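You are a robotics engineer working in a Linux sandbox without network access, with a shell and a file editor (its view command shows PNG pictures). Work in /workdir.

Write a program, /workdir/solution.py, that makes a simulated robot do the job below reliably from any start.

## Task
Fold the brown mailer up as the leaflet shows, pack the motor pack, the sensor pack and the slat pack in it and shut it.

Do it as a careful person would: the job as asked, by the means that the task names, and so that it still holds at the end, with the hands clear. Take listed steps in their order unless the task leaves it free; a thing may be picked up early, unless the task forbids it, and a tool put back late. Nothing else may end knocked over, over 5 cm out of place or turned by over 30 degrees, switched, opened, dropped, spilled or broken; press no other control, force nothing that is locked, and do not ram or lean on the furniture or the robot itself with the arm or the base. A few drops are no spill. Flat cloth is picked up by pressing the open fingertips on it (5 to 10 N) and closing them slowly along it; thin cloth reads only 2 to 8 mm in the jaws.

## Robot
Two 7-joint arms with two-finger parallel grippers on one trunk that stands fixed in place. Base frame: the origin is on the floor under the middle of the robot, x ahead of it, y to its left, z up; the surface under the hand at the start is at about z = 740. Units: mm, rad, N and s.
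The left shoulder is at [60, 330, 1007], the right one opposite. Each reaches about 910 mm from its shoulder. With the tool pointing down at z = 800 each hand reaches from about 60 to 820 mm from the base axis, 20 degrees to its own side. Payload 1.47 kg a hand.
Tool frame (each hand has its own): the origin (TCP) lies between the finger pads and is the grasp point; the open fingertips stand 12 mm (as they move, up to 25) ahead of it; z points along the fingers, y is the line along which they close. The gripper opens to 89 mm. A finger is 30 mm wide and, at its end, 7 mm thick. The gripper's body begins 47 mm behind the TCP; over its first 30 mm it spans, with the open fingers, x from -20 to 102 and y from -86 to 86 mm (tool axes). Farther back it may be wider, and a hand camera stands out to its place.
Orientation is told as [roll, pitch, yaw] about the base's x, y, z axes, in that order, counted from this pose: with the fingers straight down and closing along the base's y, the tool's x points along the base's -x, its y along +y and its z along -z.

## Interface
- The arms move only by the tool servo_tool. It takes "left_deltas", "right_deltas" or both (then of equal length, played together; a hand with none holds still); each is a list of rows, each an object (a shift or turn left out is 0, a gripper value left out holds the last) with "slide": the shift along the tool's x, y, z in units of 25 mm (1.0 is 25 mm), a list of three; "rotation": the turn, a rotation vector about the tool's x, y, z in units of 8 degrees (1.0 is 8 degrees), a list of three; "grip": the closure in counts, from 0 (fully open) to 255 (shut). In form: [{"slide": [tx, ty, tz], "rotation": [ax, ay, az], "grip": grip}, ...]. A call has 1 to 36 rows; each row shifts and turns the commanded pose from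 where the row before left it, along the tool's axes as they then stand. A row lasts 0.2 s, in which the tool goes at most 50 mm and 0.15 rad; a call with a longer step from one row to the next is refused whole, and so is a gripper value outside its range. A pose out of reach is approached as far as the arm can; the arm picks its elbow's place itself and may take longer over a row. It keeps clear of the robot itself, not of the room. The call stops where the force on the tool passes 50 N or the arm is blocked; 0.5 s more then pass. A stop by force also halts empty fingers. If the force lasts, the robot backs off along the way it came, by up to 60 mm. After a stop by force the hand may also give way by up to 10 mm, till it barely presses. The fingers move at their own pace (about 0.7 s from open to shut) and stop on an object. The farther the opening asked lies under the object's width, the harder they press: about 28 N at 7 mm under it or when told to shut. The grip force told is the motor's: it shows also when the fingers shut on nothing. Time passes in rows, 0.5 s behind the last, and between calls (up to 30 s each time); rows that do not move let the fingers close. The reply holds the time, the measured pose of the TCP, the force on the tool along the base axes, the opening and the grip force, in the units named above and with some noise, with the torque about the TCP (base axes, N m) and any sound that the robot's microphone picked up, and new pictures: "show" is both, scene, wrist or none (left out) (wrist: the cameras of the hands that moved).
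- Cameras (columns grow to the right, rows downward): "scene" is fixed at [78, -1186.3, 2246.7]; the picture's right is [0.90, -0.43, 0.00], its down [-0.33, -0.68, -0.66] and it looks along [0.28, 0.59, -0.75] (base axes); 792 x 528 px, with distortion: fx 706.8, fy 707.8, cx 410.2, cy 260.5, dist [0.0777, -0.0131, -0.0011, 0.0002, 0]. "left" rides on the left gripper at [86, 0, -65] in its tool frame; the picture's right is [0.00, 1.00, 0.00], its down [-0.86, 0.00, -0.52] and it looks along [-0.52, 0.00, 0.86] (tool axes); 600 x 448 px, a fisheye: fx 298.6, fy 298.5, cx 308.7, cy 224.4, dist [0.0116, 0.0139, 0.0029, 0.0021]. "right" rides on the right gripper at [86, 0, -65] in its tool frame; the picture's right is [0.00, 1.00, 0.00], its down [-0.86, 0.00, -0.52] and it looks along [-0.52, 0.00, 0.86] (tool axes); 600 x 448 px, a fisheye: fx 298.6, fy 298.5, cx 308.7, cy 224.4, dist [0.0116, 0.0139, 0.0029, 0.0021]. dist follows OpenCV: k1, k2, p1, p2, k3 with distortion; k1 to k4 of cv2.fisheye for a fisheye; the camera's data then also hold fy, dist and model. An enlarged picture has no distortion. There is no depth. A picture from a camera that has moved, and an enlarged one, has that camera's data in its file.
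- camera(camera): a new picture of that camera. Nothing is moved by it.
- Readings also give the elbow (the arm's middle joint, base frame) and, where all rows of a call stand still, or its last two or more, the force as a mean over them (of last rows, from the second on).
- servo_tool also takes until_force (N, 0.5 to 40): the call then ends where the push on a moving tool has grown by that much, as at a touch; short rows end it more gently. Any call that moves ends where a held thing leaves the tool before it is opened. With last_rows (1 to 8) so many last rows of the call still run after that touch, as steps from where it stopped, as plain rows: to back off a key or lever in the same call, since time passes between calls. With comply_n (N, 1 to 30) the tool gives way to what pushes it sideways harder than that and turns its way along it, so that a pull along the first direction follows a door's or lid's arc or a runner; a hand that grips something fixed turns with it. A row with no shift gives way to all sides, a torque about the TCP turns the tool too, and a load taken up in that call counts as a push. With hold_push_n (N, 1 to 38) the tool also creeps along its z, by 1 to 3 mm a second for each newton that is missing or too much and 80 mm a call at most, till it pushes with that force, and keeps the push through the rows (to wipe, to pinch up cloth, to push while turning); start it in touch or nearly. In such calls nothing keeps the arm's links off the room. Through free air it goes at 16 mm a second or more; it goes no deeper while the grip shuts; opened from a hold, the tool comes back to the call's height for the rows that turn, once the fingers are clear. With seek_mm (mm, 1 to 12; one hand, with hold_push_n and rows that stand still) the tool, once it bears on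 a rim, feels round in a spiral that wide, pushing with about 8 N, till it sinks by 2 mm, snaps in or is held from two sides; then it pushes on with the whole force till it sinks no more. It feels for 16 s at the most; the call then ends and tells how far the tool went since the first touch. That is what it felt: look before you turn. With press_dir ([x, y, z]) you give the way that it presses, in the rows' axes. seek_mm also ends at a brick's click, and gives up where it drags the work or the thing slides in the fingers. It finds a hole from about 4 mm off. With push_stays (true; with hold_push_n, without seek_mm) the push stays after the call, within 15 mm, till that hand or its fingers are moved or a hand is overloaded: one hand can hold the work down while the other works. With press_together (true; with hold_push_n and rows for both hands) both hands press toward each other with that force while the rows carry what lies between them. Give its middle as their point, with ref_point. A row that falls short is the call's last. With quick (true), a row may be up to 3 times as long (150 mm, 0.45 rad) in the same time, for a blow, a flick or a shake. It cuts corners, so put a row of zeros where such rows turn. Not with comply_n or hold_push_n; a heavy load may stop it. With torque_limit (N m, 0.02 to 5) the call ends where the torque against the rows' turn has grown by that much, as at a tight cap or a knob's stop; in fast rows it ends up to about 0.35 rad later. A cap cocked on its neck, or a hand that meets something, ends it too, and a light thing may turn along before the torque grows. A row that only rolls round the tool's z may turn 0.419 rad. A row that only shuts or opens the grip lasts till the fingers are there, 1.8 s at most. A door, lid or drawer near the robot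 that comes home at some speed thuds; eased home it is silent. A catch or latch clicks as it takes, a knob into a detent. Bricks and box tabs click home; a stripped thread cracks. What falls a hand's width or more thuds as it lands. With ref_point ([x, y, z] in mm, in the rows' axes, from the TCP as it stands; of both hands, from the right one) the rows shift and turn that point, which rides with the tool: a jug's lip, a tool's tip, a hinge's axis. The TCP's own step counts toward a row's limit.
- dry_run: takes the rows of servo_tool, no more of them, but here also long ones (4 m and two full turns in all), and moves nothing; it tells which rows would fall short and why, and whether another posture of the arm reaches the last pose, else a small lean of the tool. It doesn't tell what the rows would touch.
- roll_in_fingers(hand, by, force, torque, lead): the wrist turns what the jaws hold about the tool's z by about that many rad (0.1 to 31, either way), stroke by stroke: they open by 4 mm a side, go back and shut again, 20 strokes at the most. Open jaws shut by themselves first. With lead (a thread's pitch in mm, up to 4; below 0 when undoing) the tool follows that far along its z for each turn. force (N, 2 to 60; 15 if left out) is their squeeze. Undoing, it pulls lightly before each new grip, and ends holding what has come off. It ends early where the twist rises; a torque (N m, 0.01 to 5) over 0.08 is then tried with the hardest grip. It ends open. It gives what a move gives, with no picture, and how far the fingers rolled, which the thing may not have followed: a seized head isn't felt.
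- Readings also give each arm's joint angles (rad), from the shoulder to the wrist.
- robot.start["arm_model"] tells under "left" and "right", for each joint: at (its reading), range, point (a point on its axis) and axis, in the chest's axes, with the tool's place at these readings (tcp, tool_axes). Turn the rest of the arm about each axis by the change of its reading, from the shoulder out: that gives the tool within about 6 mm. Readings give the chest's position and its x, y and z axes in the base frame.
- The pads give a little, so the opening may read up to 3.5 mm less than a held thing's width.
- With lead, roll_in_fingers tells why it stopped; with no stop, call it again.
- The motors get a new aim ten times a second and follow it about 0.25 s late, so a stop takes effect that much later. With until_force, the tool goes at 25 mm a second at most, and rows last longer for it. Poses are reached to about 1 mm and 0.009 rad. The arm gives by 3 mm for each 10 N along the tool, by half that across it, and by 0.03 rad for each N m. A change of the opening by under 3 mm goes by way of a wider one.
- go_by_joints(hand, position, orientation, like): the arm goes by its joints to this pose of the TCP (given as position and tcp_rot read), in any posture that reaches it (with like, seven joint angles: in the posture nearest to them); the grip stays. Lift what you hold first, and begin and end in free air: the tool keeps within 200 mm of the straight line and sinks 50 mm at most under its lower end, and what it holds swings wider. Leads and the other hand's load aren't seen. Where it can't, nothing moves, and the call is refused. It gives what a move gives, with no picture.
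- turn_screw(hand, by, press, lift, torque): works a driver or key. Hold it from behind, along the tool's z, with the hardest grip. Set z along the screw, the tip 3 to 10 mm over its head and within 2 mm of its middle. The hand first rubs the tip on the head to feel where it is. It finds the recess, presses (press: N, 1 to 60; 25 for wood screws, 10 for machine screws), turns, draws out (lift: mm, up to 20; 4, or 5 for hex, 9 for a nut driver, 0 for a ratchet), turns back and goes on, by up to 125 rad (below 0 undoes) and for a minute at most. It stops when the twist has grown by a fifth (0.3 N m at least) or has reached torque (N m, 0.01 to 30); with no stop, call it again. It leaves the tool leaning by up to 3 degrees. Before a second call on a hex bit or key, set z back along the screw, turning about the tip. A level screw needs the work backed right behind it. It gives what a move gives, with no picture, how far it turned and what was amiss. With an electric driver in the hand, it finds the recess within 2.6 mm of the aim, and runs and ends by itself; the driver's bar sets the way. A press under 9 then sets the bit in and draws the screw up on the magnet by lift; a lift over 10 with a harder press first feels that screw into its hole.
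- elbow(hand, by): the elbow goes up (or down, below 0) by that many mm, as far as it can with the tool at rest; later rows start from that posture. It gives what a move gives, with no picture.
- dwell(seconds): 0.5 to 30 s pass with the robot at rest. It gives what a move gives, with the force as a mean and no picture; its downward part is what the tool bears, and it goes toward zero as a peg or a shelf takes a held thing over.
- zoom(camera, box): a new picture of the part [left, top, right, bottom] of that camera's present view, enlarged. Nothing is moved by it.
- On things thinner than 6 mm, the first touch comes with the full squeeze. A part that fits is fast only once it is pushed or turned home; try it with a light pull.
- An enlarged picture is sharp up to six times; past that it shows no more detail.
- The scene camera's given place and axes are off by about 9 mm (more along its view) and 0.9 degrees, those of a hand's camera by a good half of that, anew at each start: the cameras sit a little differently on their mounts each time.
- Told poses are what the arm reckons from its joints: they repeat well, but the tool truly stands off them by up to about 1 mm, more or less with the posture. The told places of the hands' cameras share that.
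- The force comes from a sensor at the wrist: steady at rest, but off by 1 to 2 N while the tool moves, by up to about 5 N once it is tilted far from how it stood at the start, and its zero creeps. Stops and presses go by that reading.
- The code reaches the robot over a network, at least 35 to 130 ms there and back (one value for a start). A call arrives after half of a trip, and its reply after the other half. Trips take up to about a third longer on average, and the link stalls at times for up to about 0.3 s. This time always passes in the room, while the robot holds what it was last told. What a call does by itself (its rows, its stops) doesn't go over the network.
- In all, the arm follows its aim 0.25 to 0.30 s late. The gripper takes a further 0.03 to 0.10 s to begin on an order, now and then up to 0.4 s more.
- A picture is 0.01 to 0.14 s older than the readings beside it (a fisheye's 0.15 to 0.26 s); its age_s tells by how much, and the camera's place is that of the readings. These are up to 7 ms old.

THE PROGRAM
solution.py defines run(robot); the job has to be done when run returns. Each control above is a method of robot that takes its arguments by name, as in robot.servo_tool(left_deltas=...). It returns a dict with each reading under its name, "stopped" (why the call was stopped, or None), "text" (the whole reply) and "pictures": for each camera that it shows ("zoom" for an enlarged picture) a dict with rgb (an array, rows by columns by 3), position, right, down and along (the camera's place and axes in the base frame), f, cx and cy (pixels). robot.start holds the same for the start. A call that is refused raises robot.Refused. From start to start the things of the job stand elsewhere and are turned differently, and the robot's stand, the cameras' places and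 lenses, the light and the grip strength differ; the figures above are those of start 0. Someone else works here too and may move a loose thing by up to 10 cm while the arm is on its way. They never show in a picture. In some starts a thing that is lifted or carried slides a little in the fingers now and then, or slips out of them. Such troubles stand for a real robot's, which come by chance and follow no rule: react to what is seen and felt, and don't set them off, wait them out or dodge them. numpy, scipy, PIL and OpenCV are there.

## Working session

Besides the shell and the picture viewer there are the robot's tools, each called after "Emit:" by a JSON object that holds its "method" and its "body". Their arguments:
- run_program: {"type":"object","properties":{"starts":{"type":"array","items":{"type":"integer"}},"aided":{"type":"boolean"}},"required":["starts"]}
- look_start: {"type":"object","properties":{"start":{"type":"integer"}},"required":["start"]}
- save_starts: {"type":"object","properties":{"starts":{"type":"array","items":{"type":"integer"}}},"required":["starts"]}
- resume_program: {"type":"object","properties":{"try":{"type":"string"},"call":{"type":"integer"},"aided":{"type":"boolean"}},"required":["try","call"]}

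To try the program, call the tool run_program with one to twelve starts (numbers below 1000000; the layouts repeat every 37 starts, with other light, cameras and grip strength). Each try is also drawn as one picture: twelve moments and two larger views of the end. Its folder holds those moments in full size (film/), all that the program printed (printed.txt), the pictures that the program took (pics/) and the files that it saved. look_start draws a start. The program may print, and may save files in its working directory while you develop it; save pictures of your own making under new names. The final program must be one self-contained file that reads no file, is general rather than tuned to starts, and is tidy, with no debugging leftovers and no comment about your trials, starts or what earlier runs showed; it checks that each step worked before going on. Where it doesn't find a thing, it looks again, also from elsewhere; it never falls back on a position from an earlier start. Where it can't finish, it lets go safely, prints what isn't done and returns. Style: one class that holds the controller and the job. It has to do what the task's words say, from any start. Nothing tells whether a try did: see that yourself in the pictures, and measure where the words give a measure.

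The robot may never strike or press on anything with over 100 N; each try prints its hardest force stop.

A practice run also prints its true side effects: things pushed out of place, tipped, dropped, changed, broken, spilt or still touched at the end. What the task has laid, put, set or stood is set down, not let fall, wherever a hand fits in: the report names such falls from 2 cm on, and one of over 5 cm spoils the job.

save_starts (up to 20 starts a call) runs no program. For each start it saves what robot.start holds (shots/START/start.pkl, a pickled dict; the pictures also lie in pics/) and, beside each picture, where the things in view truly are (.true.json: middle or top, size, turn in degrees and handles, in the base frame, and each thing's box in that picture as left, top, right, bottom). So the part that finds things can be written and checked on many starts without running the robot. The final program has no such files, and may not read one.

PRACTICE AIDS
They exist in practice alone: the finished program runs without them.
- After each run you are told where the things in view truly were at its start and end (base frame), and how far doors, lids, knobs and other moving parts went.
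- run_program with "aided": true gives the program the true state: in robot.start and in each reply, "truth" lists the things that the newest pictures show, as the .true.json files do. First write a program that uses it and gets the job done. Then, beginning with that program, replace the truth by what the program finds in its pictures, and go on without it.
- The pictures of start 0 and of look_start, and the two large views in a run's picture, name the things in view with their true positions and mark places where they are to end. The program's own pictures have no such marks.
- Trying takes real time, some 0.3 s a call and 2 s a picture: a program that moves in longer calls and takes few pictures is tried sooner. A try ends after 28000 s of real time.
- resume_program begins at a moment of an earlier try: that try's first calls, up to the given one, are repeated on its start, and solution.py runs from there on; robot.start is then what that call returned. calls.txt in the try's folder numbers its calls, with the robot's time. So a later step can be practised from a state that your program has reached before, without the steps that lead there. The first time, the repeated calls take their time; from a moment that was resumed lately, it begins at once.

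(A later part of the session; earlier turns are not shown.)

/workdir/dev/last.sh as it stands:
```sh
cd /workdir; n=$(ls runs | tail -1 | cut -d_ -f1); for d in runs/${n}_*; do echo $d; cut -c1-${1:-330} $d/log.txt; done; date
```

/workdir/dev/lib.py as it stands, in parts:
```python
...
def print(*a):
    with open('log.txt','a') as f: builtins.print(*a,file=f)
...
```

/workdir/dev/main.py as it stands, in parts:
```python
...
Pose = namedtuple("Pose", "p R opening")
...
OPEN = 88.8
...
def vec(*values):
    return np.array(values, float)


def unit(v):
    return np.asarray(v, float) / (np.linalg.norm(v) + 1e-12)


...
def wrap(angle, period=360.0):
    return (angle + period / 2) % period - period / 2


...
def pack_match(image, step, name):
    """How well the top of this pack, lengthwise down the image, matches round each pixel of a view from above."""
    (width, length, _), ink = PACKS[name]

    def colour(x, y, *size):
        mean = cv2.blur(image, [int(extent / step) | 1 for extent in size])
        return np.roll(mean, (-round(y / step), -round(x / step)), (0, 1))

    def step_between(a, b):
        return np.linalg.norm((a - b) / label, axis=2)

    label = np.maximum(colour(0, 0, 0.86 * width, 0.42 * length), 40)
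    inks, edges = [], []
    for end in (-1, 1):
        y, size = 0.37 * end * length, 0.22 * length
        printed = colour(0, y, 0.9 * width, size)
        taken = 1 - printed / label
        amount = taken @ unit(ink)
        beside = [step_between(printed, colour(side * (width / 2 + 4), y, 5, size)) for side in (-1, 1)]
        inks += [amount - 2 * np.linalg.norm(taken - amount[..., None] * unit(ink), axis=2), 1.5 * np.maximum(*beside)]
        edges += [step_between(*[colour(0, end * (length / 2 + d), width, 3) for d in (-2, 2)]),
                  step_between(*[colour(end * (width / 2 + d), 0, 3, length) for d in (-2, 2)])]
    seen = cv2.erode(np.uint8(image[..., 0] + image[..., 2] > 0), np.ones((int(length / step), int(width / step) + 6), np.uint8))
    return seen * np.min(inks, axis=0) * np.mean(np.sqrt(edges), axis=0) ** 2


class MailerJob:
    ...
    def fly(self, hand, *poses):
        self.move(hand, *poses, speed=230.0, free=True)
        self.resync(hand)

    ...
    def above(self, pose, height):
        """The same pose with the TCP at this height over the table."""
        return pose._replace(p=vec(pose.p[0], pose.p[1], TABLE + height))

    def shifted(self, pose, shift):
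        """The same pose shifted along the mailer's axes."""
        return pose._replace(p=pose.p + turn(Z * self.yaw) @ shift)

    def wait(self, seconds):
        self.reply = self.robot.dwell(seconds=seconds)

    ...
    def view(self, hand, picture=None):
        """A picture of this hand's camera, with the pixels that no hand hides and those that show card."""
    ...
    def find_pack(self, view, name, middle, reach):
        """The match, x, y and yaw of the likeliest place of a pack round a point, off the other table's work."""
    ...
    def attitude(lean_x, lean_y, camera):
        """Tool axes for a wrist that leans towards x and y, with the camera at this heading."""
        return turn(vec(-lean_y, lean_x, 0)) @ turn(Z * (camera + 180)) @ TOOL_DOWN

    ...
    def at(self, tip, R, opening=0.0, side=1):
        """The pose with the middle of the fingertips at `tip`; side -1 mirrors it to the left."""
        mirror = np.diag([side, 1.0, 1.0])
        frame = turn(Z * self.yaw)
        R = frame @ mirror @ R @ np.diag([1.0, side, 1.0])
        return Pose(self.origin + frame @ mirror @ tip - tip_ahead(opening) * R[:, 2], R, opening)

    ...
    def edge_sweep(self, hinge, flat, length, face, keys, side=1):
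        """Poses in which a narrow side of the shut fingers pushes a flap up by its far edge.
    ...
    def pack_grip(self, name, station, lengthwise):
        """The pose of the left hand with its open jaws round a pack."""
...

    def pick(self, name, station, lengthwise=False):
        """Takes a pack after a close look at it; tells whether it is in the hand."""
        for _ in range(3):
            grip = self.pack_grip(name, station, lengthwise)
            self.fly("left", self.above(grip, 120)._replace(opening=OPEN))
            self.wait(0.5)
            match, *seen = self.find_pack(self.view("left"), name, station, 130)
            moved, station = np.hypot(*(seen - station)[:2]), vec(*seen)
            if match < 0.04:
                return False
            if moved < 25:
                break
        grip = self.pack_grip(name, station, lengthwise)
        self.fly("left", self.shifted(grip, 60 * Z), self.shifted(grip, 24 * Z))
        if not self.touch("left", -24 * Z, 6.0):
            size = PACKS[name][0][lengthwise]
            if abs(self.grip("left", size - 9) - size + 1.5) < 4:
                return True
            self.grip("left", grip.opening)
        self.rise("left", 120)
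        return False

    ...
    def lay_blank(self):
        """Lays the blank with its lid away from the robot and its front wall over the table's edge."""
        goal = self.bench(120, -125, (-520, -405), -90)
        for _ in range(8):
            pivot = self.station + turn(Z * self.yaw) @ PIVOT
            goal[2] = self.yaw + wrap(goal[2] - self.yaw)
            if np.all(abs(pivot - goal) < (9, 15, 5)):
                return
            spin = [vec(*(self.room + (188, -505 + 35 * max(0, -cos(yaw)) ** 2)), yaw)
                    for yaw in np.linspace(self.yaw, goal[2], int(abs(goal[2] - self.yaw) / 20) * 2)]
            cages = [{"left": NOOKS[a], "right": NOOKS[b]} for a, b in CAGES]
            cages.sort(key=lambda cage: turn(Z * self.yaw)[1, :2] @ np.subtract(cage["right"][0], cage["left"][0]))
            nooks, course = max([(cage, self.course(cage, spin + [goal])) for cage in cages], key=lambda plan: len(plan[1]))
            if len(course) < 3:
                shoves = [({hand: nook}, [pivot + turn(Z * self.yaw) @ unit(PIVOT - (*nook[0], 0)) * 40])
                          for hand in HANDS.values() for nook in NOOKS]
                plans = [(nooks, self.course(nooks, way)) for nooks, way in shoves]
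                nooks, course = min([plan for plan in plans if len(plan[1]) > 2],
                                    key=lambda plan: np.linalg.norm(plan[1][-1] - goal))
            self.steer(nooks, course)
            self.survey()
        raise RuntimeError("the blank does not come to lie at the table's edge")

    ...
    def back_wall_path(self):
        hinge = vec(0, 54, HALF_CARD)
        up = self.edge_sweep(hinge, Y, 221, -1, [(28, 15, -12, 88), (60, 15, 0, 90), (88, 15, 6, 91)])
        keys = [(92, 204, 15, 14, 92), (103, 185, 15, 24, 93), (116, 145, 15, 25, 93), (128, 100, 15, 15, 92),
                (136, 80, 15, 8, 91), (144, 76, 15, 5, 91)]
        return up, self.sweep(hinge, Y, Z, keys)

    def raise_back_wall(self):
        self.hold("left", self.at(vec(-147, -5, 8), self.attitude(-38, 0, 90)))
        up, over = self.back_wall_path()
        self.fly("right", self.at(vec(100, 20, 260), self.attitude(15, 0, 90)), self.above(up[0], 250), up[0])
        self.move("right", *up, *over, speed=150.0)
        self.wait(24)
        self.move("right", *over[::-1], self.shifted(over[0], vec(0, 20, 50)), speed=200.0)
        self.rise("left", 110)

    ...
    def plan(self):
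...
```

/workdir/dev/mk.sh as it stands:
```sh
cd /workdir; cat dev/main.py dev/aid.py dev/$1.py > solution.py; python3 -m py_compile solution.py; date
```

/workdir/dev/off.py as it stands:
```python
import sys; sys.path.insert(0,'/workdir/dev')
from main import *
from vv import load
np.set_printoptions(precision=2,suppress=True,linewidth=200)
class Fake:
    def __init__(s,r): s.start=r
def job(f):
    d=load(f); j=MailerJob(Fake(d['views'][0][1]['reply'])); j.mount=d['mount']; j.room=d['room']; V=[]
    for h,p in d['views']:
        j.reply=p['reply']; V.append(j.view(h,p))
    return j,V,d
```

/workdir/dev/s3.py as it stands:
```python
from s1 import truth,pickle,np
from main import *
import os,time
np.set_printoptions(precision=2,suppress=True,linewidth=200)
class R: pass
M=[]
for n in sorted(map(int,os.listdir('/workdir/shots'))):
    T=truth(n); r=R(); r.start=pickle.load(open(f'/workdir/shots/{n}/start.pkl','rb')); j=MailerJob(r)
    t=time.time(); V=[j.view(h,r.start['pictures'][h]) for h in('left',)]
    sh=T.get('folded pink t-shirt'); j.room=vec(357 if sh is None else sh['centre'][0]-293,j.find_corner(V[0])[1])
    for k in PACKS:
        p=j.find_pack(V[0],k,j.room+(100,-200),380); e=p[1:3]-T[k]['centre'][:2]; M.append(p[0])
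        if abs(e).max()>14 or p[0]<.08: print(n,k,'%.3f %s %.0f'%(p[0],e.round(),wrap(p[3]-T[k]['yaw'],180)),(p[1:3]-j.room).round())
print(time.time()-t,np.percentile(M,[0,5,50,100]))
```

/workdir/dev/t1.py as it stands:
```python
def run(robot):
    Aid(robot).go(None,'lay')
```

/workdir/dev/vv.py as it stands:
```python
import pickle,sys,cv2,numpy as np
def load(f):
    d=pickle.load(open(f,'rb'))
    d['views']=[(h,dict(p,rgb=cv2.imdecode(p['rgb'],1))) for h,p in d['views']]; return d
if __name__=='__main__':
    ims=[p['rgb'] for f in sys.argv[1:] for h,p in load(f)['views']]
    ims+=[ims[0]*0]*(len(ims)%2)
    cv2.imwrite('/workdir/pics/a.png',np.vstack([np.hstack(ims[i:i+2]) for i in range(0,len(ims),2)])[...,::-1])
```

View /workdir/pics/a.png

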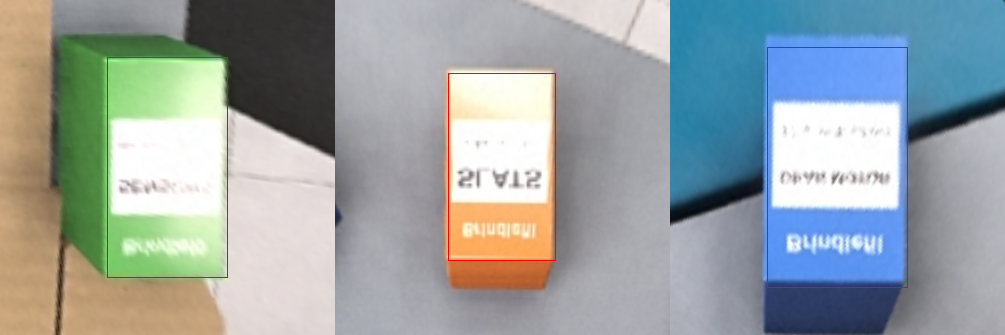

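```bash
cd /workdir; cat > /tmp/p.py <<'E'
s=open('/workdir/dev/main.py').read()
def rep(a,b):
    global s
    assert s.count(a)==1,(s.count(a),a)
    s=s.replace(a,b)
rep("    inks, edges = [], []\n","    inks, tests, edges = [], [], []\n")
rep("""        inks += [amount - 2 * np.linalg.norm(taken - amount[..., None] * unit(ink), axis=2), 1.5 * np.maximum(*beside)]
""","""        inks.append(amount - 2 * np.linalg.norm(taken - amount[..., None] * unit(ink), axis=2))
        glare = printed.max(axis=2) > 248
        tests += [np.maximum(inks[-1], 0.3 * glare), 1.5 * np.maximum(*beside)]
""")
rep("np.min(inks, axis=0) *","np.min(tests + [np.maximum(*inks)], axis=0) *")
rep("""    def pick(self, name, station, lengthwise=False):
        \"\"\"Takes a pack after a close look at it; tells whether it is in the hand.\"\"\"
        for _ in range(3):
            grip = self.pack_grip(name, station, lengthwise)
            self.fly("left", self.above(grip, 120)._replace(opening=OPEN))
            self.wait(0.5)
            match, *seen = self.find_pack(self.view("left"), name, station, 130)
            moved, station = np.hypot(*(seen - station)[:2]), vec(*seen)
            if match < 0.04:
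                return False
            if moved < 25:
                break
""","""    def pick(self, name, station, lengthwise=False):
        \"\"\"Takes a pack after a close look at it; tells whether it is in the hand.\"\"\"
        for back, height in ((0, 120), (55, 150), (0, 190), (90, 130)):
            grip = self.pack_grip(name, station, lengthwise)
            self.fly("left", self.above(Pose(grip.p - back * grip.R[:, 0], grip.R, OPEN), height))
            self.wait(0.5)
            match, *seen = self.find_pack(self.view("left"), name, station, 130)
            if match > 0.06:
                moved, station = np.hypot(*(seen - station)[:2]), vec(*seen)
                if moved < 25:
                    break
        else:
            return False
""")
rep("""        up = self.edge_sweep(hinge, Y, 221, -1, [(28, 15, -12, 88),""","""        start = self.folds["back wall"] - 9
        up = self.edge_sweep(hinge, Y, 221, -1, [(start, 15, -12, 88),""")
rep("""self.at(vec(100, 20, 260), self.attitude(15, 0, 90)), self.above(up[0], 250), up[0])""","""self.at(vec(190, 150, 180), self.attitude(15, -8, 90)), self.shifted(up[0], vec(150, 0, 20)), up[0])""")
rep("key=lambda plan: np.linalg.norm(plan[1][-1] - goal))","key=lambda plan: np.linalg.norm(plan[1][-1] - (spin + [goal])[0]))")
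open('/workdir/dev/main.py','w').write(s)
E
python3 /tmp/p.py; cp /tmp/p.py dev/patch_template.py; echo "def run(robot):
    Aid(robot).go()" > dev/t1.py; sh dev/mk.sh t1; cd dev; (python3 mock.py 100,0,544,-112,-92 &  python3 s3.py; wait); python3 c2.py | tail -n +3
```

```text
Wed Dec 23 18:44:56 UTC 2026
100,0,544,-112,-92 726 s 330 calls
   ears1 fold_ears left shirt 7.4 
   ears1 fold_ears hands 18.1 
   wing1 take_side_wall right reach -3.9 [-85. -67. 152.]
   lid crease_lid hands 13.3 
   press press_lid left mailer -2.5 pad

20 slat pack 0.054 [  18. -175.] 29 [  65. -247.]
31 slat pack 0.061 [ -45. -129.] -79 [ 122. -242.]
31 motor pack 0.079 [ -46. -102.] -40 [ 153. -128.]
33 sensor pack 0.003 [194. -84.] 52 [ 263. -255.]
33 slat pack 0.049 [   8. -170.] 80 [  71. -250.]
33 motor pack 0.001 [ 41. 447.] -63 [100. 178.]
105 motor pack 0.017 [-53. -77.] -29 [146. -99.]
142 motor pack 0.022 [-46. -66.] -21 [ 153. -104.]
179 motor pack 0.019 [-50. -80.] -66 [ 149. -100.]
1.9642021656036377 [0.   0.06 0.18 0.37]
[  50 -100  590 -276 -170] False 8 [ 612. -233. -163.] {}
[  50    0  575 -145  -74] True 1 [ 482. -125.  -90.] {'shirt': (-8, 'left', array([ 355., -273.]))}
[  50 -100  616 -297  164] False 8 [ 612. -233.  197.] {'basket': (-5, 'right', array([ 229., -734.]))}
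[   0 -100  594 -214 -161] True 1 [ 436. -226.  -90.] {'shirt': (-8, 'left', array([ 352., -272.]))}
[   0 -100  626 -300  149] True 2 [ 436. -226.  270.] {'basket': (-6, 'right', array([ 225., -734.]))}
```

```bash
cd /workdir; sed -i 's/np.maximum(inks\[-1\], 0.3 \* glare)/inks[-1] + 0.3 * glare/' dev/main.py; sh dev/mk.sh t1; cd dev; python3 s3.py; cat > s4.py <<'E'
from off import *
import glob
for f in sorted(glob.glob(sys.argv[1])):
    j,V,d=job(f); r=j.find_pack(V[0],d['name'],d['middle'],d['reach']); t=d['T'][d['name']]
    print(f[-30:],d['name'],'%.3f'%r[0],np.r_[r[1:3]-t['centre'][:2],wrap(r[3]-t['yaw'],180)])
E
python3 s4.py '/workdir/runs/044*/v0*_p_*'
```

```text
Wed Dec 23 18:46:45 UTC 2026
20 slat pack 0.043 [-6.  4.] 1 [ 41. -68.]
31 slat pack 0.042 [-2.  4.] 2 [ 165. -109.]
31 motor pack 0.013 [-48. -78.] -30 [ 151. -104.]
33 sensor pack 0.001 [95.  4.] -75 [ 164. -167.]
33 slat pack 0.005 [  71. -205.] 24 [ 134. -285.]
33 motor pack 0.001 [ 41. 447.] -63 [100. 178.]
105 motor pack 0.017 [-53. -77.] -29 [146. -99.]
142 motor pack 0.022 [-46. -66.] -21 [ 153. -104.]
179 motor pack 0.019 [-50. -80.] -66 [ 149. -100.]
2.2146685123443604 [0.   0.04 0.18 0.43]
uns/044_start31/v04_p_park.pkl slat pack 0.103 [-0.63  1.99 -5.  ]
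uns/044_start31/v05_p_park.pkl motor pack 0.287 [-0.31  3.02  0.  ]
uns/044_start31/v06_p_park.pkl slat pack 0.098 [-0.59  2.08 -5.  ]
uns/044_start31/v07_p_park.pkl slat pack 0.015 [-189.46  105.34  -25.  ]
uns/044_start31/v08_p_park.pkl slat pack 0.121 [-1.67  1.81  0.  ]
uns/044_start31/v09_p_park.pkl motor pack 0.268 [-0.34  3.09  2.  ]
```

Emit:
{"method": "run_program", "body": {"starts": [12,31,9,28,4], "aided": true}}

```text
start 12: the program ran to its end; ended at 97 s after 59 calls; force stops 1, the hardest at 50 N; side effects: mailer left front ear is still touched; picture: runs/045_start12/film.png
truly, at the start (base frame, mm): brown mailer middle [590.0, -333.0, 741.0], turned -105.0 degrees; motor pack middle [455.0, 160.0, 753.0], turned -135.0 degrees; brown mailer inside top [594.0, -334.0, 743.0], turned -105.0 degrees; sensor pack middle [412.0, 78.0, 750.0], turned 90.0 degrees; slat pack middle [428.0, -192.0, 750.0], turned 130.0 degrees; brown mailer right front ear middle [482.0, -416.0, 741.0], turned to -0.0 degrees (shut 90.0, open 0.0); brown mailer front wall middle [509.0, -311.0, 741.0], turned to 0.0 degrees (shut 90.0, open 0.0); brown mailer right outer wall middle [559.0, -448.0, 741.0], turned to -0.0 degrees (shut 90.0, open 0.0); brown mailer right wall top middle [550.0, -481.0, 741.0], turned to 0.0 degrees (shut 90.0, open 0.0); brown mailer right inner wall middle [542.0, -513.0, 741.0], turned to 0.0 degrees (shut 90.0, open 0.0); folded pink t-shirt middle [650.0, 47.0, 771.0], turned -89.0 degrees; brown mailer left front ear middle [538.0, -206.0, 741.0], turned to -0.0 degrees (shut 90.0, open 0.0); folded pink t-shirt middle [658.0, 52.0, 750.0], turned -91.0 degrees; brown mailer right back ear middle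 [642.0, -460.0, 741.0], turned to 0.0 degrees (shut 90.0, open 0.0); brown mailer back wall middle [672.0, -355.0, 741.0], turned to -0.0 degrees (shut 90.0, open 0.0); brown mailer left outer wall middle [621.0, -218.0, 741.0], turned to -0.0 degrees (shut 90.0, open 0.0)
truly, at the end (base frame, mm): brown mailer middle [483.0, -242.0, 742.0], turned -99.0 degrees; motor pack middle [455.0, 160.0, 753.0], turned -135.0 degrees; brown mailer inside top [487.0, -242.0, 743.0], turned -99.0 degrees; sensor pack middle [397.0, 247.0, 750.0], turned 90.0 degrees; slat pack middle [397.0, 337.0, 750.0], turned -90.0 degrees; brown mailer left front ear middle [417.0, -121.0, 742.0], turned to -0.0 degrees (shut 90.0, open 0.0); brown mailer right back ear middle [548.0, -362.0, 742.0], turned to 0.0 degrees (shut 90.0, open 0.0); brown mailer right wall top middle [459.0, -393.0, 742.0], turned to 0.0 degrees (shut 90.0, open 0.0); brown mailer right outer wall middle [464.0, -359.0, 742.0], turned to 0.0 degrees (shut 90.0, open 0.0); brown mailer right inner wall middle [454.0, -425.0, 742.0], turned to 0.0 degrees (shut 90.0, open 0.0); brown mailer left wall top middle [506.0, -91.0, 742.0], turned to -0.0 degrees (shut 90.0, open 0.0); brown mailer left outer wall middle [501.0, -124.0, 742.0], turned to 0.0 degrees (shut 90.0, open 0.0); brown mailer left inner wall middle [512.0, -58.0, 742.0], turned to -0.0 degrees (shut 90.0, open 0.0); brown mailer right lid wing middle [633.0, -366.0, 742.0], turned to 0.0 degrees (shut 90.0, open 0.0); brown mailer front wall middle [400.0, -229.0, 742.0], turned to -0.2 degrees (shut 90.0, open 0.0); brown mailer back wall middle [566.0, -255.0, 742.0], turned to 0.1 degrees (shut 90.0, open 0.0)
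truly, parts that move: brown mailer right front ear turns from 90 (shut) to 0 (open) degrees: -0 at the start, -0 to -0 on the way, -0 at the end; brown mailer front wall turns from 90 (shut) to 0 (open) degrees: 0 at the start, -0.2 to 0 on the way, -0.2 at the end; brown mailer right outer wall turns from 90 (shut) to 0 (open) degrees: -0 at the start, -0 to -0 on the way, 0 at the end; brown mailer right wall top turns from 90 (shut) to 0 (open) degrees: 0 at the start, 0 to 0 on the way, 0 at the end; brown mailer right inner wall turns from 90 (shut) to 0 (open) degrees: 0 at the start, 0 to 0 on the way, 0 at the end; brown mailer left front ear turns from 90 (shut) to 0 (open) degrees: -0 at the start, -0 to -0 on the way, -0 at the end; brown mailer right back ear turns from 90 (shut) to 0 (open) degrees: 0 at the start, 0 to 0 on the way, 0 at the end; brown mailer back wall turns from 90 (shut) to 0 (open) degrees: -0 at the start, -0 to 0.1 on the way, 0.1 at the end

start 31: the program ran to its end; ended at 770 s after 356 calls; force stops 0; side effects: none; picture: runs/045_start31/film.png
truly, at the start (base frame, mm): brown mailer middle [544.0, -112.0, 741.0], turned -92.0 degrees; motor pack middle [556.0, 264.0, 753.0], turned -161.0 degrees; brown mailer inside top [548.0, -112.0, 743.0], turned -92.0 degrees; sensor pack middle [478.0, 60.0, 750.0], turned 175.0 degrees; slat pack middle [524.0, 177.0, 750.0], turned -113.0 degrees; brown mailer right front ear middle [456.0, -217.0, 741.0], turned to -0.0 degrees (shut 90.0, open 0.0); brown mailer front wall middle [460.0, -108.0, 741.0], turned to -0.0 degrees (shut 90.0, open 0.0); brown mailer right outer wall middle [539.0, -230.0, 741.0], turned to -0.0 degrees (shut 90.0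, open 0.0); brown mailer right wall top middle [537.0, -264.0, 741.0], turned to 0.0 degrees (shut 90.0, open 0.0); brown mailer right inner wall middle [536.0, -297.0, 741.0], turned to 0.0 degrees (shut 90.0, open 0.0); brown mailer left front ear middle [465.0, 1.0, 741.0], turned to -0.0 degrees (shut 90.0, open 0.0); brown mailer right back ear middle [622.0, -224.0, 741.0], turned to 0.0 degrees (shut 90.0, open 0.0); brown mailer back wall middle [628.0, -115.0, 741.0], turned to -0.0 degrees (shut 90.0, open 0.0); brown mailer left outer wall middle [549.0, 7.0, 741.0], turned to -0.0 degrees (shut 90.0, open 0.0); brown mailer left wall top middle [550.0, 41.0, 741.0], turned to 0.0 degrees (shut 90.0, open 0.0); brown mailer left inner wall middle [552.0, 74.0, 741.0], turned to 0.0 degrees (shut 90.0, open 0.0)
truly, at the end (base frame, mm): brown mailer middle [534.0, 46.0, 741.0], turned 92.0 degrees; motor pack middle [531.0, 83.0, 756.0], turned -85.0 degrees; brown mailer inside top [530.0, 46.0, 743.0], turned 92.0 degrees; sensor pack middle [532.0, -11.0, 753.0], turned -90.0 degrees; slat pack middle [535.0, 39.0, 753.0], turned -87.0 degrees; brown mailer back wall middle [480.0, 44.0, 772.0], turned to 91.3 degrees (shut 90.0, open 0.0); brown mailer lid middle [507.0, 45.0, 848.0], turned to 28.5 degrees (shut 90.0, open 0.0); brown mailer tuck flap middle [560.0, 47.0, 895.0], turned to 56.1 degrees (shut 90.0, open 0.0); brown mailer left lid wing middle [530.0, -28.0, 837.0], turned to 98.9 degrees (shut 90.0, open 0.0); brown mailer right lid wing middle [523.0, 121.0, 837.0], turned to 95.3 degrees (shut 90.0, open 0.0); brown mailer left wall top middle [537.0, -39.0, 803.0], turned to 88.6 degrees (shut 90.0, open 0.0); brown mailer left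 inner wall middle [537.0, -35.0, 773.0], turned to 90.7 degrees (shut 90.0, open 0.0); brown mailer right wall top middle [530.0, 131.0, 802.0], turned to 91.8 degrees (shut 90.0, open 0.0); brown mailer right inner wall middle [530.0, 127.0, 772.0], turned to 87.5 degrees (shut 90.0, open 0.0); brown mailer left outer wall middle [537.0, -42.0, 772.0], turned to 89.6 degrees (shut 90.0, open 0.0); brown mailer right outer wall middle [530.0, 135.0, 772.0], turned to 89.6 degrees (shut 90.0, open 0.0)
truly, parts that move: brown mailer right front ear turns from 90 (shut) to 0 (open) degrees: -0 at the start, -3.8 to 159.9 on the way, 89.5 at the end; brown mailer front wall turns from 90 (shut) to 0 (open) degrees: -0 at the start, -0 to 136.5 on the way, 91.2 at the end; brown mailer right outer wall turns from 90 (shut) to 0 (open) degrees: -0 at the start, -0 to 90.4 on the way, 89.6 at the end; brown mailer right wall top turns from 90 (shut) to 0 (open) degrees: 0 at the start, 0 to 99.3 on the way, 91.8 at the end; brown mailer right inner wall turns from 90 (shut) to 0 (open) degrees: 0 at the start, 0 to 109.1 on the way, 87.5 at the end; brown mailer left front ear turns from 90 (shut) to 0 (open) degrees: -0 at the start, -3.8 to 159.4 on the way, 89.5 at the end; brown mailer right back ear turns from 90 (shut) to 0 (open) degrees: 0 at the start, -1.1 to 151.6 on the way, 89.5 at the end; brown mailer back wall turns from 90 (shut) to 0 (open) degrees: -0 at the start, -0 to 139.7 on the way, 91.3 at the end

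start 9: the program ran to its end; ended at 518 s after 215 calls; force stops 1, the hardest at 56 N; side effects: mailer right front ear is still touched; mailer left front ear is still touched; mailer right back ear is still touched; mailer left inner is still touched; picture: runs/045_start9/film.png
truly, at the start (base frame, mm): brown mailer middle [588.0, -286.0, 741.0], turned 39.0 degrees; motor pack middle [423.0, -5.0, 753.0], turned 72.0 degrees; brown mailer inside top [586.0, -283.0, 743.0], turned 39.0 degrees; sensor pack middle [446.0, 230.0, 750.0], turned 171.0 degrees; slat pack middle [451.0, 156.0, 750.0], turned -92.0 degrees; brown mailer left back ear middle [452.0, -289.0, 741.0], turned to 0.0 degrees (shut 90.0, open 0.0); brown mailer left outer wall middle [496.0, -361.0, 741.0], turned to -0.0 degrees (shut 90.0, open 0.0); brown mailer left wall top middle [469.0, -382.0, 741.0], turned to 0.0 degrees (shut 90.0, open 0.0); brown mailer left inner wall middle [443.0, -403.0, 741.0], turned to 0.0 degrees (shut 90.0, open 0.0); brown mailer back wall middle [535.0, -220.0, 741.0], turned to -0.0 degrees (shut 90.0, open 0.0); brown mailer left lid wing middle [406.0, -217.0, 741.0], turned to 0.0 degrees (shut 90.0, open 0.0); brown mailer left front ear middle [556.0, -419.0, 741.0], turned to -0.0 degrees (shut 90.0, open 0.0); folded pink t-shirt middle [650.0, 147.0, 771.0], turned -89.0 degrees; brown mailer lid middle [483.0, -155.0, 741.0], turned to -0.0 degrees (shut 90.0, open 0.0); brown mailer tuck flap middle [434.0, -94.0, 741.0], turned to -0.0 degrees (shut 90.0, open 0.0); brown mailer front wall middle [641.0, -351.0, 741.0], turned to 0.0 degrees (shut 90.0, open 0.0)
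truly, at the end (base frame, mm): brown mailer middle [460.0, -117.0, 742.0], turned 90.0 degrees; motor pack middle [436.0, 238.0, 753.0], turned 90.0 degrees; brown mailer inside top [456.0, -117.0, 743.0], turned 90.0 degrees; sensor pack middle [404.0, 343.0, 750.0], turned -90.0 degrees; slat pack middle [396.0, 433.0, 750.0], turned -90.0 degrees; brown mailer right front ear middle [489.0, -33.0, 770.0], turned to 91.3 degrees (shut 90.0, open 0.0); brown mailer right back ear middle [429.0, -33.0, 771.0], turned to 91.2 degrees (shut 90.0, open 0.0); brown mailer left inner wall middle [461.0, -228.0, 789.0], turned to 1.8 degrees (shut 90.0, open 0.0); brown mailer left front ear middle [490.0, -203.0, 770.0], turned to 87.7 degrees (shut 90.0, open 0.0); brown mailer right outer wall middle [460.0, 2.0, 742.0], turned to 0.7 degrees (shut 90.0, open 0.0); brown mailer left wall top middle [461.0, -257.0, 772.0], turned to 120.1 degrees (shut 90.0, open 0.0); brown mailer left outer wall middle [461.0, -233.0, 756.0], turned to 27.5 degrees (shut 90.0, open 0.0); brown mailer left back ear middle [430.0, -205.0, 771.0], turned to 83.1 degrees (shut 90.0, open 0.0); brown mailer right wall top middle [460.0, 35.0, 742.0], turned to 0.9 degrees (shut 90.0, open 0.0); brown mailer right lid wing middle [410.0, -18.0, 855.0], turned to 1.3 degrees (shut 90.0, open 0.0); brown mailer left lid wing middle [410.0, -217.0, 855.0], turned to 0.2 degrees (shut 90.0, open 0.0)
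truly, parts that move: brown mailer left back ear turns from 90 (shut) to 0 (open) degrees: 0 at the start, -6 to 156 on the way, 83.1 at the end; brown mailer left outer wall turns from 90 (shut) to 0 (open) degrees: -0 at the start, -0.1 to 90.4 on the way, 27.5 at the end; brown mailer left wall top turns from 90 (shut) to 0 (open) degrees: 0 at the start, 0 to 120.1 on the way, 120.1 at the end; brown mailer left inner wall turns from 90 (shut) to 0 (open) degrees: 0 at the start, -3.9 to 117.2 on the way, 1.8 at the end; brown mailer back wall turns from 90 (shut) to 0 (open) degrees: -0 at the start, -0.1 to 138.7 on the way, 89.2 at the end; brown mailer left lid wing turns from 90 (shut) to 0 (open) degrees: 0 at the start, 0 to 0.3 on the way, 0.2 at the end; brown mailer left front ear turns from 90 (shut) to 0 (open) degrees: -0 at the start, -3.9 to 163.1 on the way, 87.7 at the end; brown mailer lid turns from 90 (shut) to 0 (open) degrees: -0 at the start, -0 to 15.1 on the way, 5.1 at the end

start 28: the program ran to its end; ended at 166 s after 92 calls; force stops 0; side effects: mailer back is still touched; picture: runs/045_start28/film.png
truly, at the start (base frame, mm): brown mailer middle [608.0, -97.0, 741.0], turned 76.0 degrees; motor pack middle [452.0, 167.0, 753.0], turned -77.0 degrees; brown mailer inside top [604.0, -96.0, 743.0], turned 76.0 degrees; sensor pack middle [462.0, 261.0, 750.0], turned -6.0 degrees; slat pack middle [434.0, 355.0, 750.0], turned -115.0 degrees; brown mailer lid middle [445.0, -57.0, 741.0], turned to -0.0 degrees (shut 90.0, open 0.0); brown mailer back wall middle [526.0, -77.0, 741.0], turned to -0.0 degrees (shut 90.0, open 0.0); brown mailer left lid wing middle [421.0, -153.0, 741.0], turned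 to 0.0 degrees (shut 90.0, open 0.0); brown mailer tuck flap middle [368.0, -38.0, 741.0], turned to -0.0 degrees (shut 90.0, open 0.0); brown mailer left back ear middle [501.0, -183.0, 741.0], turned to 0.0 degrees (shut 90.0, open 0.0); brown mailer right lid wing middle [469.0, 40.0, 741.0], turned to 0.0 degrees (shut 90.0, open 0.0); brown mailer right back ear middle [553.0, 28.0, 741.0], turned to 0.0 degrees (shut 90.0, open 0.0); brown mailer left outer wall middle [579.0, -213.0, 741.0], turned to -0.0 degrees (shut 90.0, open 0.0); brown mailer left wall top middle [571.0, -245.0, 741.0], turned to 0.0 degrees (shut 90.0, open 0.0); brown mailer right outer wall middle [636.0, 19.0, 741.0], turned to -0.0 degrees (shut 90.0, open 0.0); brown mailer left inner wall middle [563.0, -278.0, 741.0], turned to 0.0 degrees (shut 90.0, open 0.0)
truly, at the end (base frame, mm): brown mailer middle [436.0, -128.0, 742.0], turned -90.0 degrees; motor pack middle [434.0, 334.0, 753.0], turned -90.0 degrees; brown mailer inside top [440.0, -128.0, 743.0], turned -90.0 degrees; sensor pack middle [398.0, 440.0, 750.0], turned 90.0 degrees; slat pack middle [396.0, 530.0, 750.0], turned -89.0 degrees; brown mailer back wall middle [521.0, -128.0, 741.0], turned to -0.0 degrees (shut 90.0, open 0.0); brown mailer right back ear middle [519.0, -237.0, 742.0], turned to 0.2 degrees (shut 90.0, open 0.0); brown mailer lid middle [604.0, -128.0, 741.0], turned to 0.1 degrees (shut 90.0, open 0.0); brown mailer right lid wing middle [604.0, -227.0, 742.0], turned to 0.3 degrees (shut 90.0, open 0.0); brown mailer right outer wall middle [436.0, -247.0, 742.0], turned to 0.0 degrees (shut 90.0, open 0.0); brown mailer right wall top middle [436.0, -281.0, 742.0], turned to 0.4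 degrees (shut 90.0, open 0.0); brown mailer tuck flap middle [683.0, -128.0, 742.0], turned to 0.0 degrees (shut 90.0, open 0.0); brown mailer left back ear middle [519.0, -19.0, 742.0], turned to 0.1 degrees (shut 90.0, open 0.0); brown mailer left lid wing middle [604.0, -28.0, 742.0], turned to 0.1 degrees (shut 90.0, open 0.0); brown mailer right inner wall middle [436.0, -314.0, 742.0], turned to 0.0 degrees (shut 90.0, open 0.0); brown mailer front wall middle [352.0, -128.0, 742.0], turned to 0.0 degrees (shut 90.0, open 0.0)
truly, parts that move: brown mailer lid turns from 90 (shut) to 0 (open) degrees: -0 at the start, -0 to 0.1 on the way, 0.1 at the end; brown mailer back wall turns from 90 (shut) to 0 (open) degrees: -0 at the start, -0 to -0 on the way, -0 at the end; brown mailer left lid wing turns from 90 (shut) to 0 (open) degrees: 0 at the start, 0 to 0.1 on the way, 0.1 at the end; brown mailer tuck flap turns from 90 (shut) to 0 (open) degrees: -0 at the start, -0 to -0 on the way, 0 at the end; brown mailer left back ear turns from 90 (shut) to 0 (open) degrees: 0 at the start, 0 to 0.1 on the way, 0.1 at the end; brown mailer right lid wing turns from 90 (shut) to 0 (open) degrees: 0 at the start, 0 to 0.3 on the way, 0.3 at the end; brown mailer right back ear turns from 90 (shut) to 0 (open) degrees: 0 at the start, 0 to 0.2 on the way, 0.2 at the end; brown mailer left outer wall turns from 90 (shut) to 0 (open) degrees: -0 at the start, -0 to -0 on the way, 0 at the end

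start 4: the program ran to its end; ended at 323 s after 143 calls; force stops 0; side effects: mailer front is still touched; mailer right front ear is still touched; picture: runs/045_start4/film.png
truly, at the start (base frame, mm): brown mailer middle [569.0, -215.0, 741.0], turned -98.0 degrees; motor pack middle [478.0, 10.0, 753.0], turned -25.0 degrees; brown mailer inside top [573.0, -215.0, 743.0], turned -98.0 degrees; sensor pack middle [473.0, 101.0, 750.0], turned -108.0 degrees; slat pack middle [447.0, 179.0, 750.0], turned 18.0 degrees; brown mailer front wall middle [485.0, -203.0, 741.0], turned to 0.0 degrees (shut 90.0, open 0.0); brown mailer right front ear middle [471.0, -311.0, 741.0], turned to -0.0 degrees (shut 90.0, open 0.0); brown mailer left front ear middle [501.0, -96.0, 741.0], turned to -0.0 degrees (shut 90.0, open 0.0); brown mailer right outer wall middle [552.0, -333.0, 741.0], turned to -0.0 degrees (shut 90.0, open 0.0); brown mailer right wall top middle [548.0, -366.0, 741.0], turned to 0.0 degrees (shut 90.0, open 0.0); brown mailer right inner wall middle [543.0, -399.0, 741.0], turned to 0.0 degrees (shut 90.0, open 0.0); brown mailer left inner wall middle [594.0, -31.0, 741.0], turned to 0.0 degrees (shut 90.0, open 0.0); brown mailer left outer wall middle [585.0, -97.0, 741.0], turned to -0.0 degrees (shut 90.0, open 0.0); brown mailer left wall top middle [590.0, -63.0, 741.0], turned to 0.0 degrees (shut 90.0, open 0.0); brown mailer back wall middle [653.0, -227.0, 741.0], turned to -0.0 degrees (shut 90.0, open 0.0); brown mailer right back ear middle [636.0, -334.0, 741.0], turned to 0.0 degrees (shut 90.0, open 0.0)
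truly, at the end (base frame, mm): brown mailer middle [492.0, -161.0, 742.0], turned 90.0 degrees; motor pack middle [490.0, 192.0, 753.0], turned 90.0 degrees; brown mailer inside top [488.0, -161.0, 743.0], turned 90.0 degrees; sensor pack middle [447.0, 297.0, 750.0], turned -90.0 degrees; slat pack middle [450.0, 387.0, 750.0], turned 90.0 degrees; brown mailer right front ear middle [533.0, -97.0, 771.0], turned to 147.9 degrees (shut 90.0, open 0.0); brown mailer left front ear middle [546.0, -270.0, 771.0], turned to -0.9 degrees (shut 90.0, open 0.0); brown mailer front wall middle [546.0, -162.0, 772.0], turned to 89.7 degrees (shut 90.0, open 0.0); brown mailer right back ear middle [451.0, -74.0, 777.0], turned to 84.8 degrees (shut 90.0, open 0.0); brown mailer right outer wall middle [492.0, -42.0, 742.0], turned to 0.1 degrees (shut 90.0, open 0.0); brown mailer left outer wall middle [491.0, -280.0, 742.0], turned to 0.1 degrees (shut 90.0, open 0.0); brown mailer right wall top middle [492.0, -9.0, 742.0], turned to 0.4 degrees (shut 90.0, open 0.0); brown mailer back wall middle [428.0, -161.0, 771.0], turned to 71.5 degrees (shut 90.0, open 0.0); brown mailer left wall top middle [491.0, -314.0, 742.0], turned to -0.2 degrees (shut 90.0, open 0.0); brown mailer left back ear middle [428.0, -270.0, 769.0], turned to -1.1 degrees (shut 90.0, open 0.0); brown mailer right inner wall middle [492.0, 25.0, 742.0], turned to 0.3 degrees (shut 90.0, open 0.0)
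truly, parts that move: brown mailer front wall turns from 90 (shut) to 0 (open) degrees: 0 at the start, 0 to 136.6 on the way, 89.7 at the end; brown mailer right front ear turns from 90 (shut) to 0 (open) degrees: -0 at the start, -4.2 to 147.9 on the way, 147.9 at the end; brown mailer left front ear turns from 90 (shut) to 0 (open) degrees: -0 at the start, -4.2 to -0 on the way, -0.9 at the end; brown mailer right outer wall turns from 90 (shut) to 0 (open) degrees: -0 at the start, -0 to 0.2 on the way, 0.1 at the end; brown mailer right wall top turns from 90 (shut) to 0 (open) degrees: 0 at the start, 0 to 0.4 on the way, 0.4 at the end; brown mailer right inner wall turns from 90 (shut) to 0 (open) degrees: 0 at the start, 0 to 0.3 on the way, 0.3 at the end; brown mailer left inner wall turns from 90 (shut) to 0 (open) degrees: 0 at the start, 0 to 0.4 on the way, 0.3 at the end; brown mailer left outer wall turns from 90 (shut) to 0 (open) degrees: -0 at the start, -0.1 to 0.1 on the way, 0.1 at the end
```

```bash
cd /workdir; sh dev/last.sh 200
```

```text
runs/045_start12
look #16 19 [ 590 -333 -105]  e [-0.8 -0.7 -0.2] m0.02  
mount [2.1 5.  0.1 0.2 0.2 0.6] [ 4.9 -1.9  5.5 -0.5 -0.2  0.6] room [356. 192.]
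park #54 84 [ 590 -333 -105]  e [-1.1 -0.6 -0.2] m0.02  
  steer l 97.3 e [ 11  51 -83] F [-1  0  3] q [-0.   0.7  1.6] elb1234 ['stopped in row 28 (left hand): the force on the tool passed its limit at 50 N (the readings are from after the']
  steer r 97.3 e [ 18  25 -83] F [ 0 -1  2] q [-1.3  1.2 -0.8] elb1117 ['stopped in row 28 (left hand): the force on the tool passed its limit at 50 N (the readings are from after the']
FAIL lay 97.3 RuntimeError('the hands were stopped: stopped in row 28 (left hand): the force on the tool passed its limit at 50 N (the readings are from after the stop); the commanded pose is now the 
  . go 97.3 [ 483. -242.  -99.] 0 
runs/045_start28
look #17 27 [608 -97  76]  e [-1.9  0.7 -0.2] m0.02  
mount [ 6.7 -1.1 -2.   0.1  0.4  0.2] [ 0.   3.5 17.8 -0.  -0.3  0. ] room [355.7 384. ]
park #69 106 [608 -97  76]  e [-1.7  0.8 -0.2] m0.02  
lay #78 133 [ 541 -164  -16]  e [-2.   0.4  0.2] m0.02  
  steer l 148.4 e [ 1 -1  1] F [-1  1  3] q [1.6 1.2 1. ] elb1020 
lay #87 158 [ 434 -129  -90]  e [-1.4  0.6  0.1] m0.02  
  break_back_crease l 165.6 e [-98 115 246] F [1 0 0] q [ 1.3  1.4 -0.1] elb1086 ["left hand out of reach, approached as far as the arm can: row 5 (row 5: the arm would meet the robot's body; s"]
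FAIL break 165.6 RuntimeError('the left hand was stopped: out of reach') ['break_back_crease:724', 'fly:285', 'move:282']
  . go 165.6 [ 436. -128.  -90.] 0 
runs/045_start31
look #17 27 [ 544 -112  -92]  e [ 1.  -0.6  0.4] m0.02  
mount [-1.5 -1.9 -6.1 -0.1  0.2  0.2] [ 4.7 -0.5  5.7 -0.1  0.3 -0.5] room [454. 292.]
  pack motor pack 380 0.294 [-1.3  3.1  0. ] [556.0, 264.0, 753.0] 0
  pack slat pack 380 0.333 [-3.  6.  0.] [494.0, 436.0, 750.0] 0
  pack motor pack 380 0.248 [-1.3  3.1  0. ] [556.0, 264.0, 753.0] 0
  pack sensor pack 380 0.305 [-2.  4.  0.] [493.0, 346.0, 750.0] 0
  pack slat pack 380 0.340 [-3.  5.  0.] [494.0, 436.0, 750.0] 0
  pack motor pack 380 0.299 [-1.3  3.1  0. ] [556.0, 264.0, 753.0] 0
park #55 89 [ 544 -112  -92]  e [ 1.  -0.2  0.3] m0.02  
lay #63 104 [ 538 -120  -92]  e [ 1.2 -0.2  0.4] m0.02  
lay #71 120 [ 529 -123  -91]  e [ 1.4 -0.5  0.5] m0.02  
break #86 154 [ 532 -121  -92]  e [ 1.1 -0.7  0.7] m0.02  | bw:37/-0
back #98 202 [ 533 -122  -92]  e [ 1.4 -0.3  0.7] m0.03  | bw:82/-0
front #112 254 [ 542 -121  -94]  e [ 1.3 -0.1 -0.1] m0.04  | bw:80/-0 fw:81/-0
turn #122 281 [ 533 -113   90]  e [ 2.2 -0.8  0.4] m0.02 bw=72 fw=90 
ears1 #133 321 [ 533 -113   90]  e [ 3.  -0.4  0.6] m0.02 rbe=87 rfe=93 
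  take_ears l 341.5 e [-6  2 17] F [ 4  8 25] q [-1.2  1.5  1.2] elb1064 
clamp #146 350 [ 535 -115   90]  e [ 0.8 -1.5  0.3] m0.03 bw=88 rbe=90 
ears2 #157 393 [ 535 -116   91]  e [ 0.6 -1.1  0.2] m0.03 lbe=91 lfe=93 
side1 #170 429 [ 535 -115   90]  e [ -5.3 -18.3   0.5] m0.13  | bw:112/88 l:-29/1 low:89/0 lwt:58/0
   FIXED
    452.0 heard: click, click
side1 #184 452 [ 535 -116   91]  e [ 1.2 -2.   0.4] m0.04 liw=99 lwt=80 rfe=90 | low:89/0
swap #197 471 [ 534 -117   91]  e [ 2.9 -0.1  0.6] m0.02 lfe=90 liw=90 low=90 lwt=91 
  raise_side_wall l 475.0 e [0 0 0] F [1 0 0] q [-1.3  1.4 -0.5] elb1017 
  raise_side_wall l 477.6 e [0 0 0] F [1 0 0] q [-1.5  1.2 -0.5] elb964 
  raise_side_wall l 478.9 e [1 0 0] F [0 0 0] q [-1.5  1.2 -0.5] elb966 
  raise_side_wall l 483.9 e [1 0 0] F [ 2  1 -1] q [-1.2  1.1 -0.5] elb987 
  raise_side_wall l 488.2 e [ 0 -1  0] F [1 0 2] q [-1.3  1.1 -0.5] elb986 
  raise_side_wall l 501.4 e [0 0 0] F [ 1  0 -1] q [-1.3  1.1 -0.6] elb982 
  raise_side_wall l 502.5 e [ 0  0 -1] F [1 0 0] q [-1.2  1.2 -0.5] elb1016 
side2 #210 508 [ 535 -117   91]  e [ 2.5 -0.9  0.5] m0.02  | row:49/1 rwt:56/1
  pinch l 520.7 e [1 0 1] F [ 1  0 -1] q [-1.   1.3  1.2] elb1107 ['stopped in row 1 (left hand): the held thing left the tool; the commanded pose is now the measured one']
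  pinch l 522.0 e [0 0 4] F [-2  0  0] q [-1.   1.3  1.2] elb1108 ['stopped in row 1 (left hand): the held thing left the tool; the commanded pose is now the measured one']
side2 #224 531 [ 536 -121   91]  e [ 1.8 -0.7  0.3] m0.02 riw=100 rwt=80 | row:88/1
    538.5 heard: click, click
slide #238 555 [528  41  90]  e [ 1.4 -0.6  0.4] m0.03 riw=86 row=90 rwt=93 
  pack motor pack 380 0.305 [-0.4  3.5  0. ] [556.0, 264.0, 753.0] 0
  . push_aside 586.7 [529.  51.  90.] 0 
  pack sensor pack 380 0.294 [-1.  5.  0.] [493.0, 346.0, 750.0] 0
  . push_aside 613.5 [529.  47.  90.] 0 
sensor #281 618 [529  47  90]  e [ 1.  -0.2  0.5] m0.16  
  pack slat pack 380 0.346 [-2.  6.  0.] [494.0, 436.0, 750.0] 0
slat #300 645 [529  47  90]  e [ 1.1 -0.2  0.5] m0.17  
  packs (array([-56.,   4.,  13.]), -2) (array([-7., -0., 13.]), 0) (array([37.,  3., 16.]), 2)
wing1 #316 682 [528  48  91]  e [ 1.5 -0.7  0.5] m0.18 rlw=95 
wing2 #332 721 [529  45  92]  e [ 1.8 -0.4  0.6] m0.18 llw=99 
  crease_flap l 734.6 e [ 0 -2  8] F [ 3 -2 14] q [-0.8  1.4  1.1] elb1215 
flap #342 743 [533  46  93]  e [ 1.9 -0.2  0.3] m0.27 bw=91 | tf:46/1
  crease_lid l 748.2 e [ 0 -3  8] F [ 4 -2 15] q [-0.8  1.3  1.2] elb1216 
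lid #350 758 [540  46  94]  e [ 2.1 -0.4  0.4] m0.20 l=28 | tf:47/1
  tuck_in l 769.8 e [ 0  1 -3] F [0 0 0] q [-1.1  1.9  0.9] elb1095 ['left hand out of reach, approached as far as the arm can: row 11 (row 11: joint 1 at its end (1 is at the shou']
FAIL tuck 769.8 RuntimeError('the left hand was stopped: out of reach') ['tuck_in:975', 'move:282']
  . go 769.8 [534.  46.  92.] 0 tf=56
runs/045_start4
look #17 27 [ 569 -215  -98]  e [-0.7  0.  -0.1] m0.02  
mount [ 3.6 -4.5 -2.2  0.2  0.3 -0.2] [-2.6 -5.1 13.5 -0.1  0.2 -0. ] room [410. 242.]
park #69 111 [ 569 -215  -98]  e [-0.8  0.  -0.1] m0.02  
lay #77 128 [ 498 -168  -93]  e [-0.8  0.7 -0. ] m0.02  
lay #85 144 [ 488 -167  -91]  e [-0.6  0.4 -0.2] m0.02  
break #100 173 [ 490 -166  -92]  e [-1.5  1.2  0.3] m0.02  | bw:39/-0
back #112 218 [ 491 -167  -92]  e [-0.5  1.4  0.2] m0.03  | bw:83/-0
front #126 270 [ 496 -170  -94]  e [-0.5  1.   0. ] m0.05  | bw:80/-0 fw:81/0
turn #136 296 [ 491 -162   90]  e [0.1 1.3 0.1] m0.03 bw=74 fw=90 
  fold_ears l 323.0 e [7 6 0] F [0 1 0] q [-1.5  1.5  2.6] elb1035 ['left hand out of reach, approached as far as the arm can: row 20 (row 20: joint 1 at its end (1 is at the shou']
FAIL ears1 323.0 RuntimeError('the left hand was stopped: out of reach') ['ears:1005', 'fold_ears:811', 'move:282']
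  . go 323.0 [ 492. -161.   90.] 0 rbe=85 rfe=148
runs/045_start9
look #17 27 [ 588 -286   39]  e [ 2.1 -0.4  0. ] m0.02  
mount [-3.9  3.4  8.5 -0.3  0.  -0.5] [ 4.2 -2.4 -8.7 -0.2  0.  -0.3] room [358. 288.]
  pack sensor pack 130 0.153 [1.  6.1 3. ] [446.0, 230.0, 750.0] 0
  pack motor pack 380 0.166 [ 3.5 -1.1  1. ] [423.0, -5.0, 753.0] 0
park #69 112 [ 588 -286   39]  e [ 1.9 -0.3  0. ] m0.02  
lay #78 134 [ 526 -252  -17]  e [ 1.4 -0.8  0.3] m0.02  
lay #87 160 [ 451 -139  -87]  e [ 1.7 -0.4 -0. ] m0.02  
lay #95 177 [ 436 -128  -90]  e [ 2.  -0.7  0. ] m0.02  
break #110 209 [ 439 -124  -92]  e [ 1.9 -0.6  0.4] m0.02  | bw:35/-0 l:5/0
back #122 256 [ 440 -125  -92]  e [ 2.1 -0.3  0.3] m0.03 l=5 | bw:81/-0
front #136 309 [ 449 -127  -95]  e [ 1.7 -0.2 -0.4] m0.04  | bw:80/-0 fw:80/0
turn #146 336 [ 460 -119   90]  e [ 2.2 -1.5  0.1] m0.02 bw=74 fw=90 
ears1 #157 376 [ 460 -119   90]  e [ 2.6 -1.2  0.3] m0.02 rbe=88 rfe=94 
  take_ears l 396.9 e [-5  1 16] F [ 3 11 28] q [0.3 0.9 0.5] elb1226 
clamp #170 407 [ 461 -120   90]  e [ 1.3 -0.6  0. ] m0.04 bw=88 rfe=90 
ears2 #181 448 [ 461 -120   90]  e [ 2.1 -0.4  0. ] m0.04 lbe=90 lfe=94 
  raise_side_wall r 464.8 e [-3 -4  8] F [-7  3 17] q [ 0.9  1.  -2.1] elb1283 
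side1 #194 484 [ 461 -119   90]  e [ -4.7 -18.9   0.6] m0.14  | bw:111/89 l:-21/5 low:88/1 lwt:58/0
   FIXED
side1 #208 508 [ 461 -121   90]  e [ -6.4 -18.6   0.2] m0.15 lfe=89 | bw:111/89 l:-21/5 low:90/1 lwt:80/0 liw:100/-0
   FIXED
  take_side_wall r 517.1 e [ -5 -13  21] F [-11  -3  38] q [0.2 1.2 0.1] elb1248 
  take_side_wall r 518.1 e [ -8 -14  20] F [-5  0  3] q [0.2 1.2 0.1] elb1248 ['stopped in row 2 (right hand): the force on the tool passed its limit at 56 N (the readings are from after the']
FAIL swap 518.1 RuntimeError('the right hand was stopped: stopped in row 2 (right hand): the force on the tool passed its limit at 56 N (the readings are from after the stop); the commanded pose is no
  . go 518.1 [ 460. -117.   90.] 0 lbe=83 low=27 lwt=120 rbe=91
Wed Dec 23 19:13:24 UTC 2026
```

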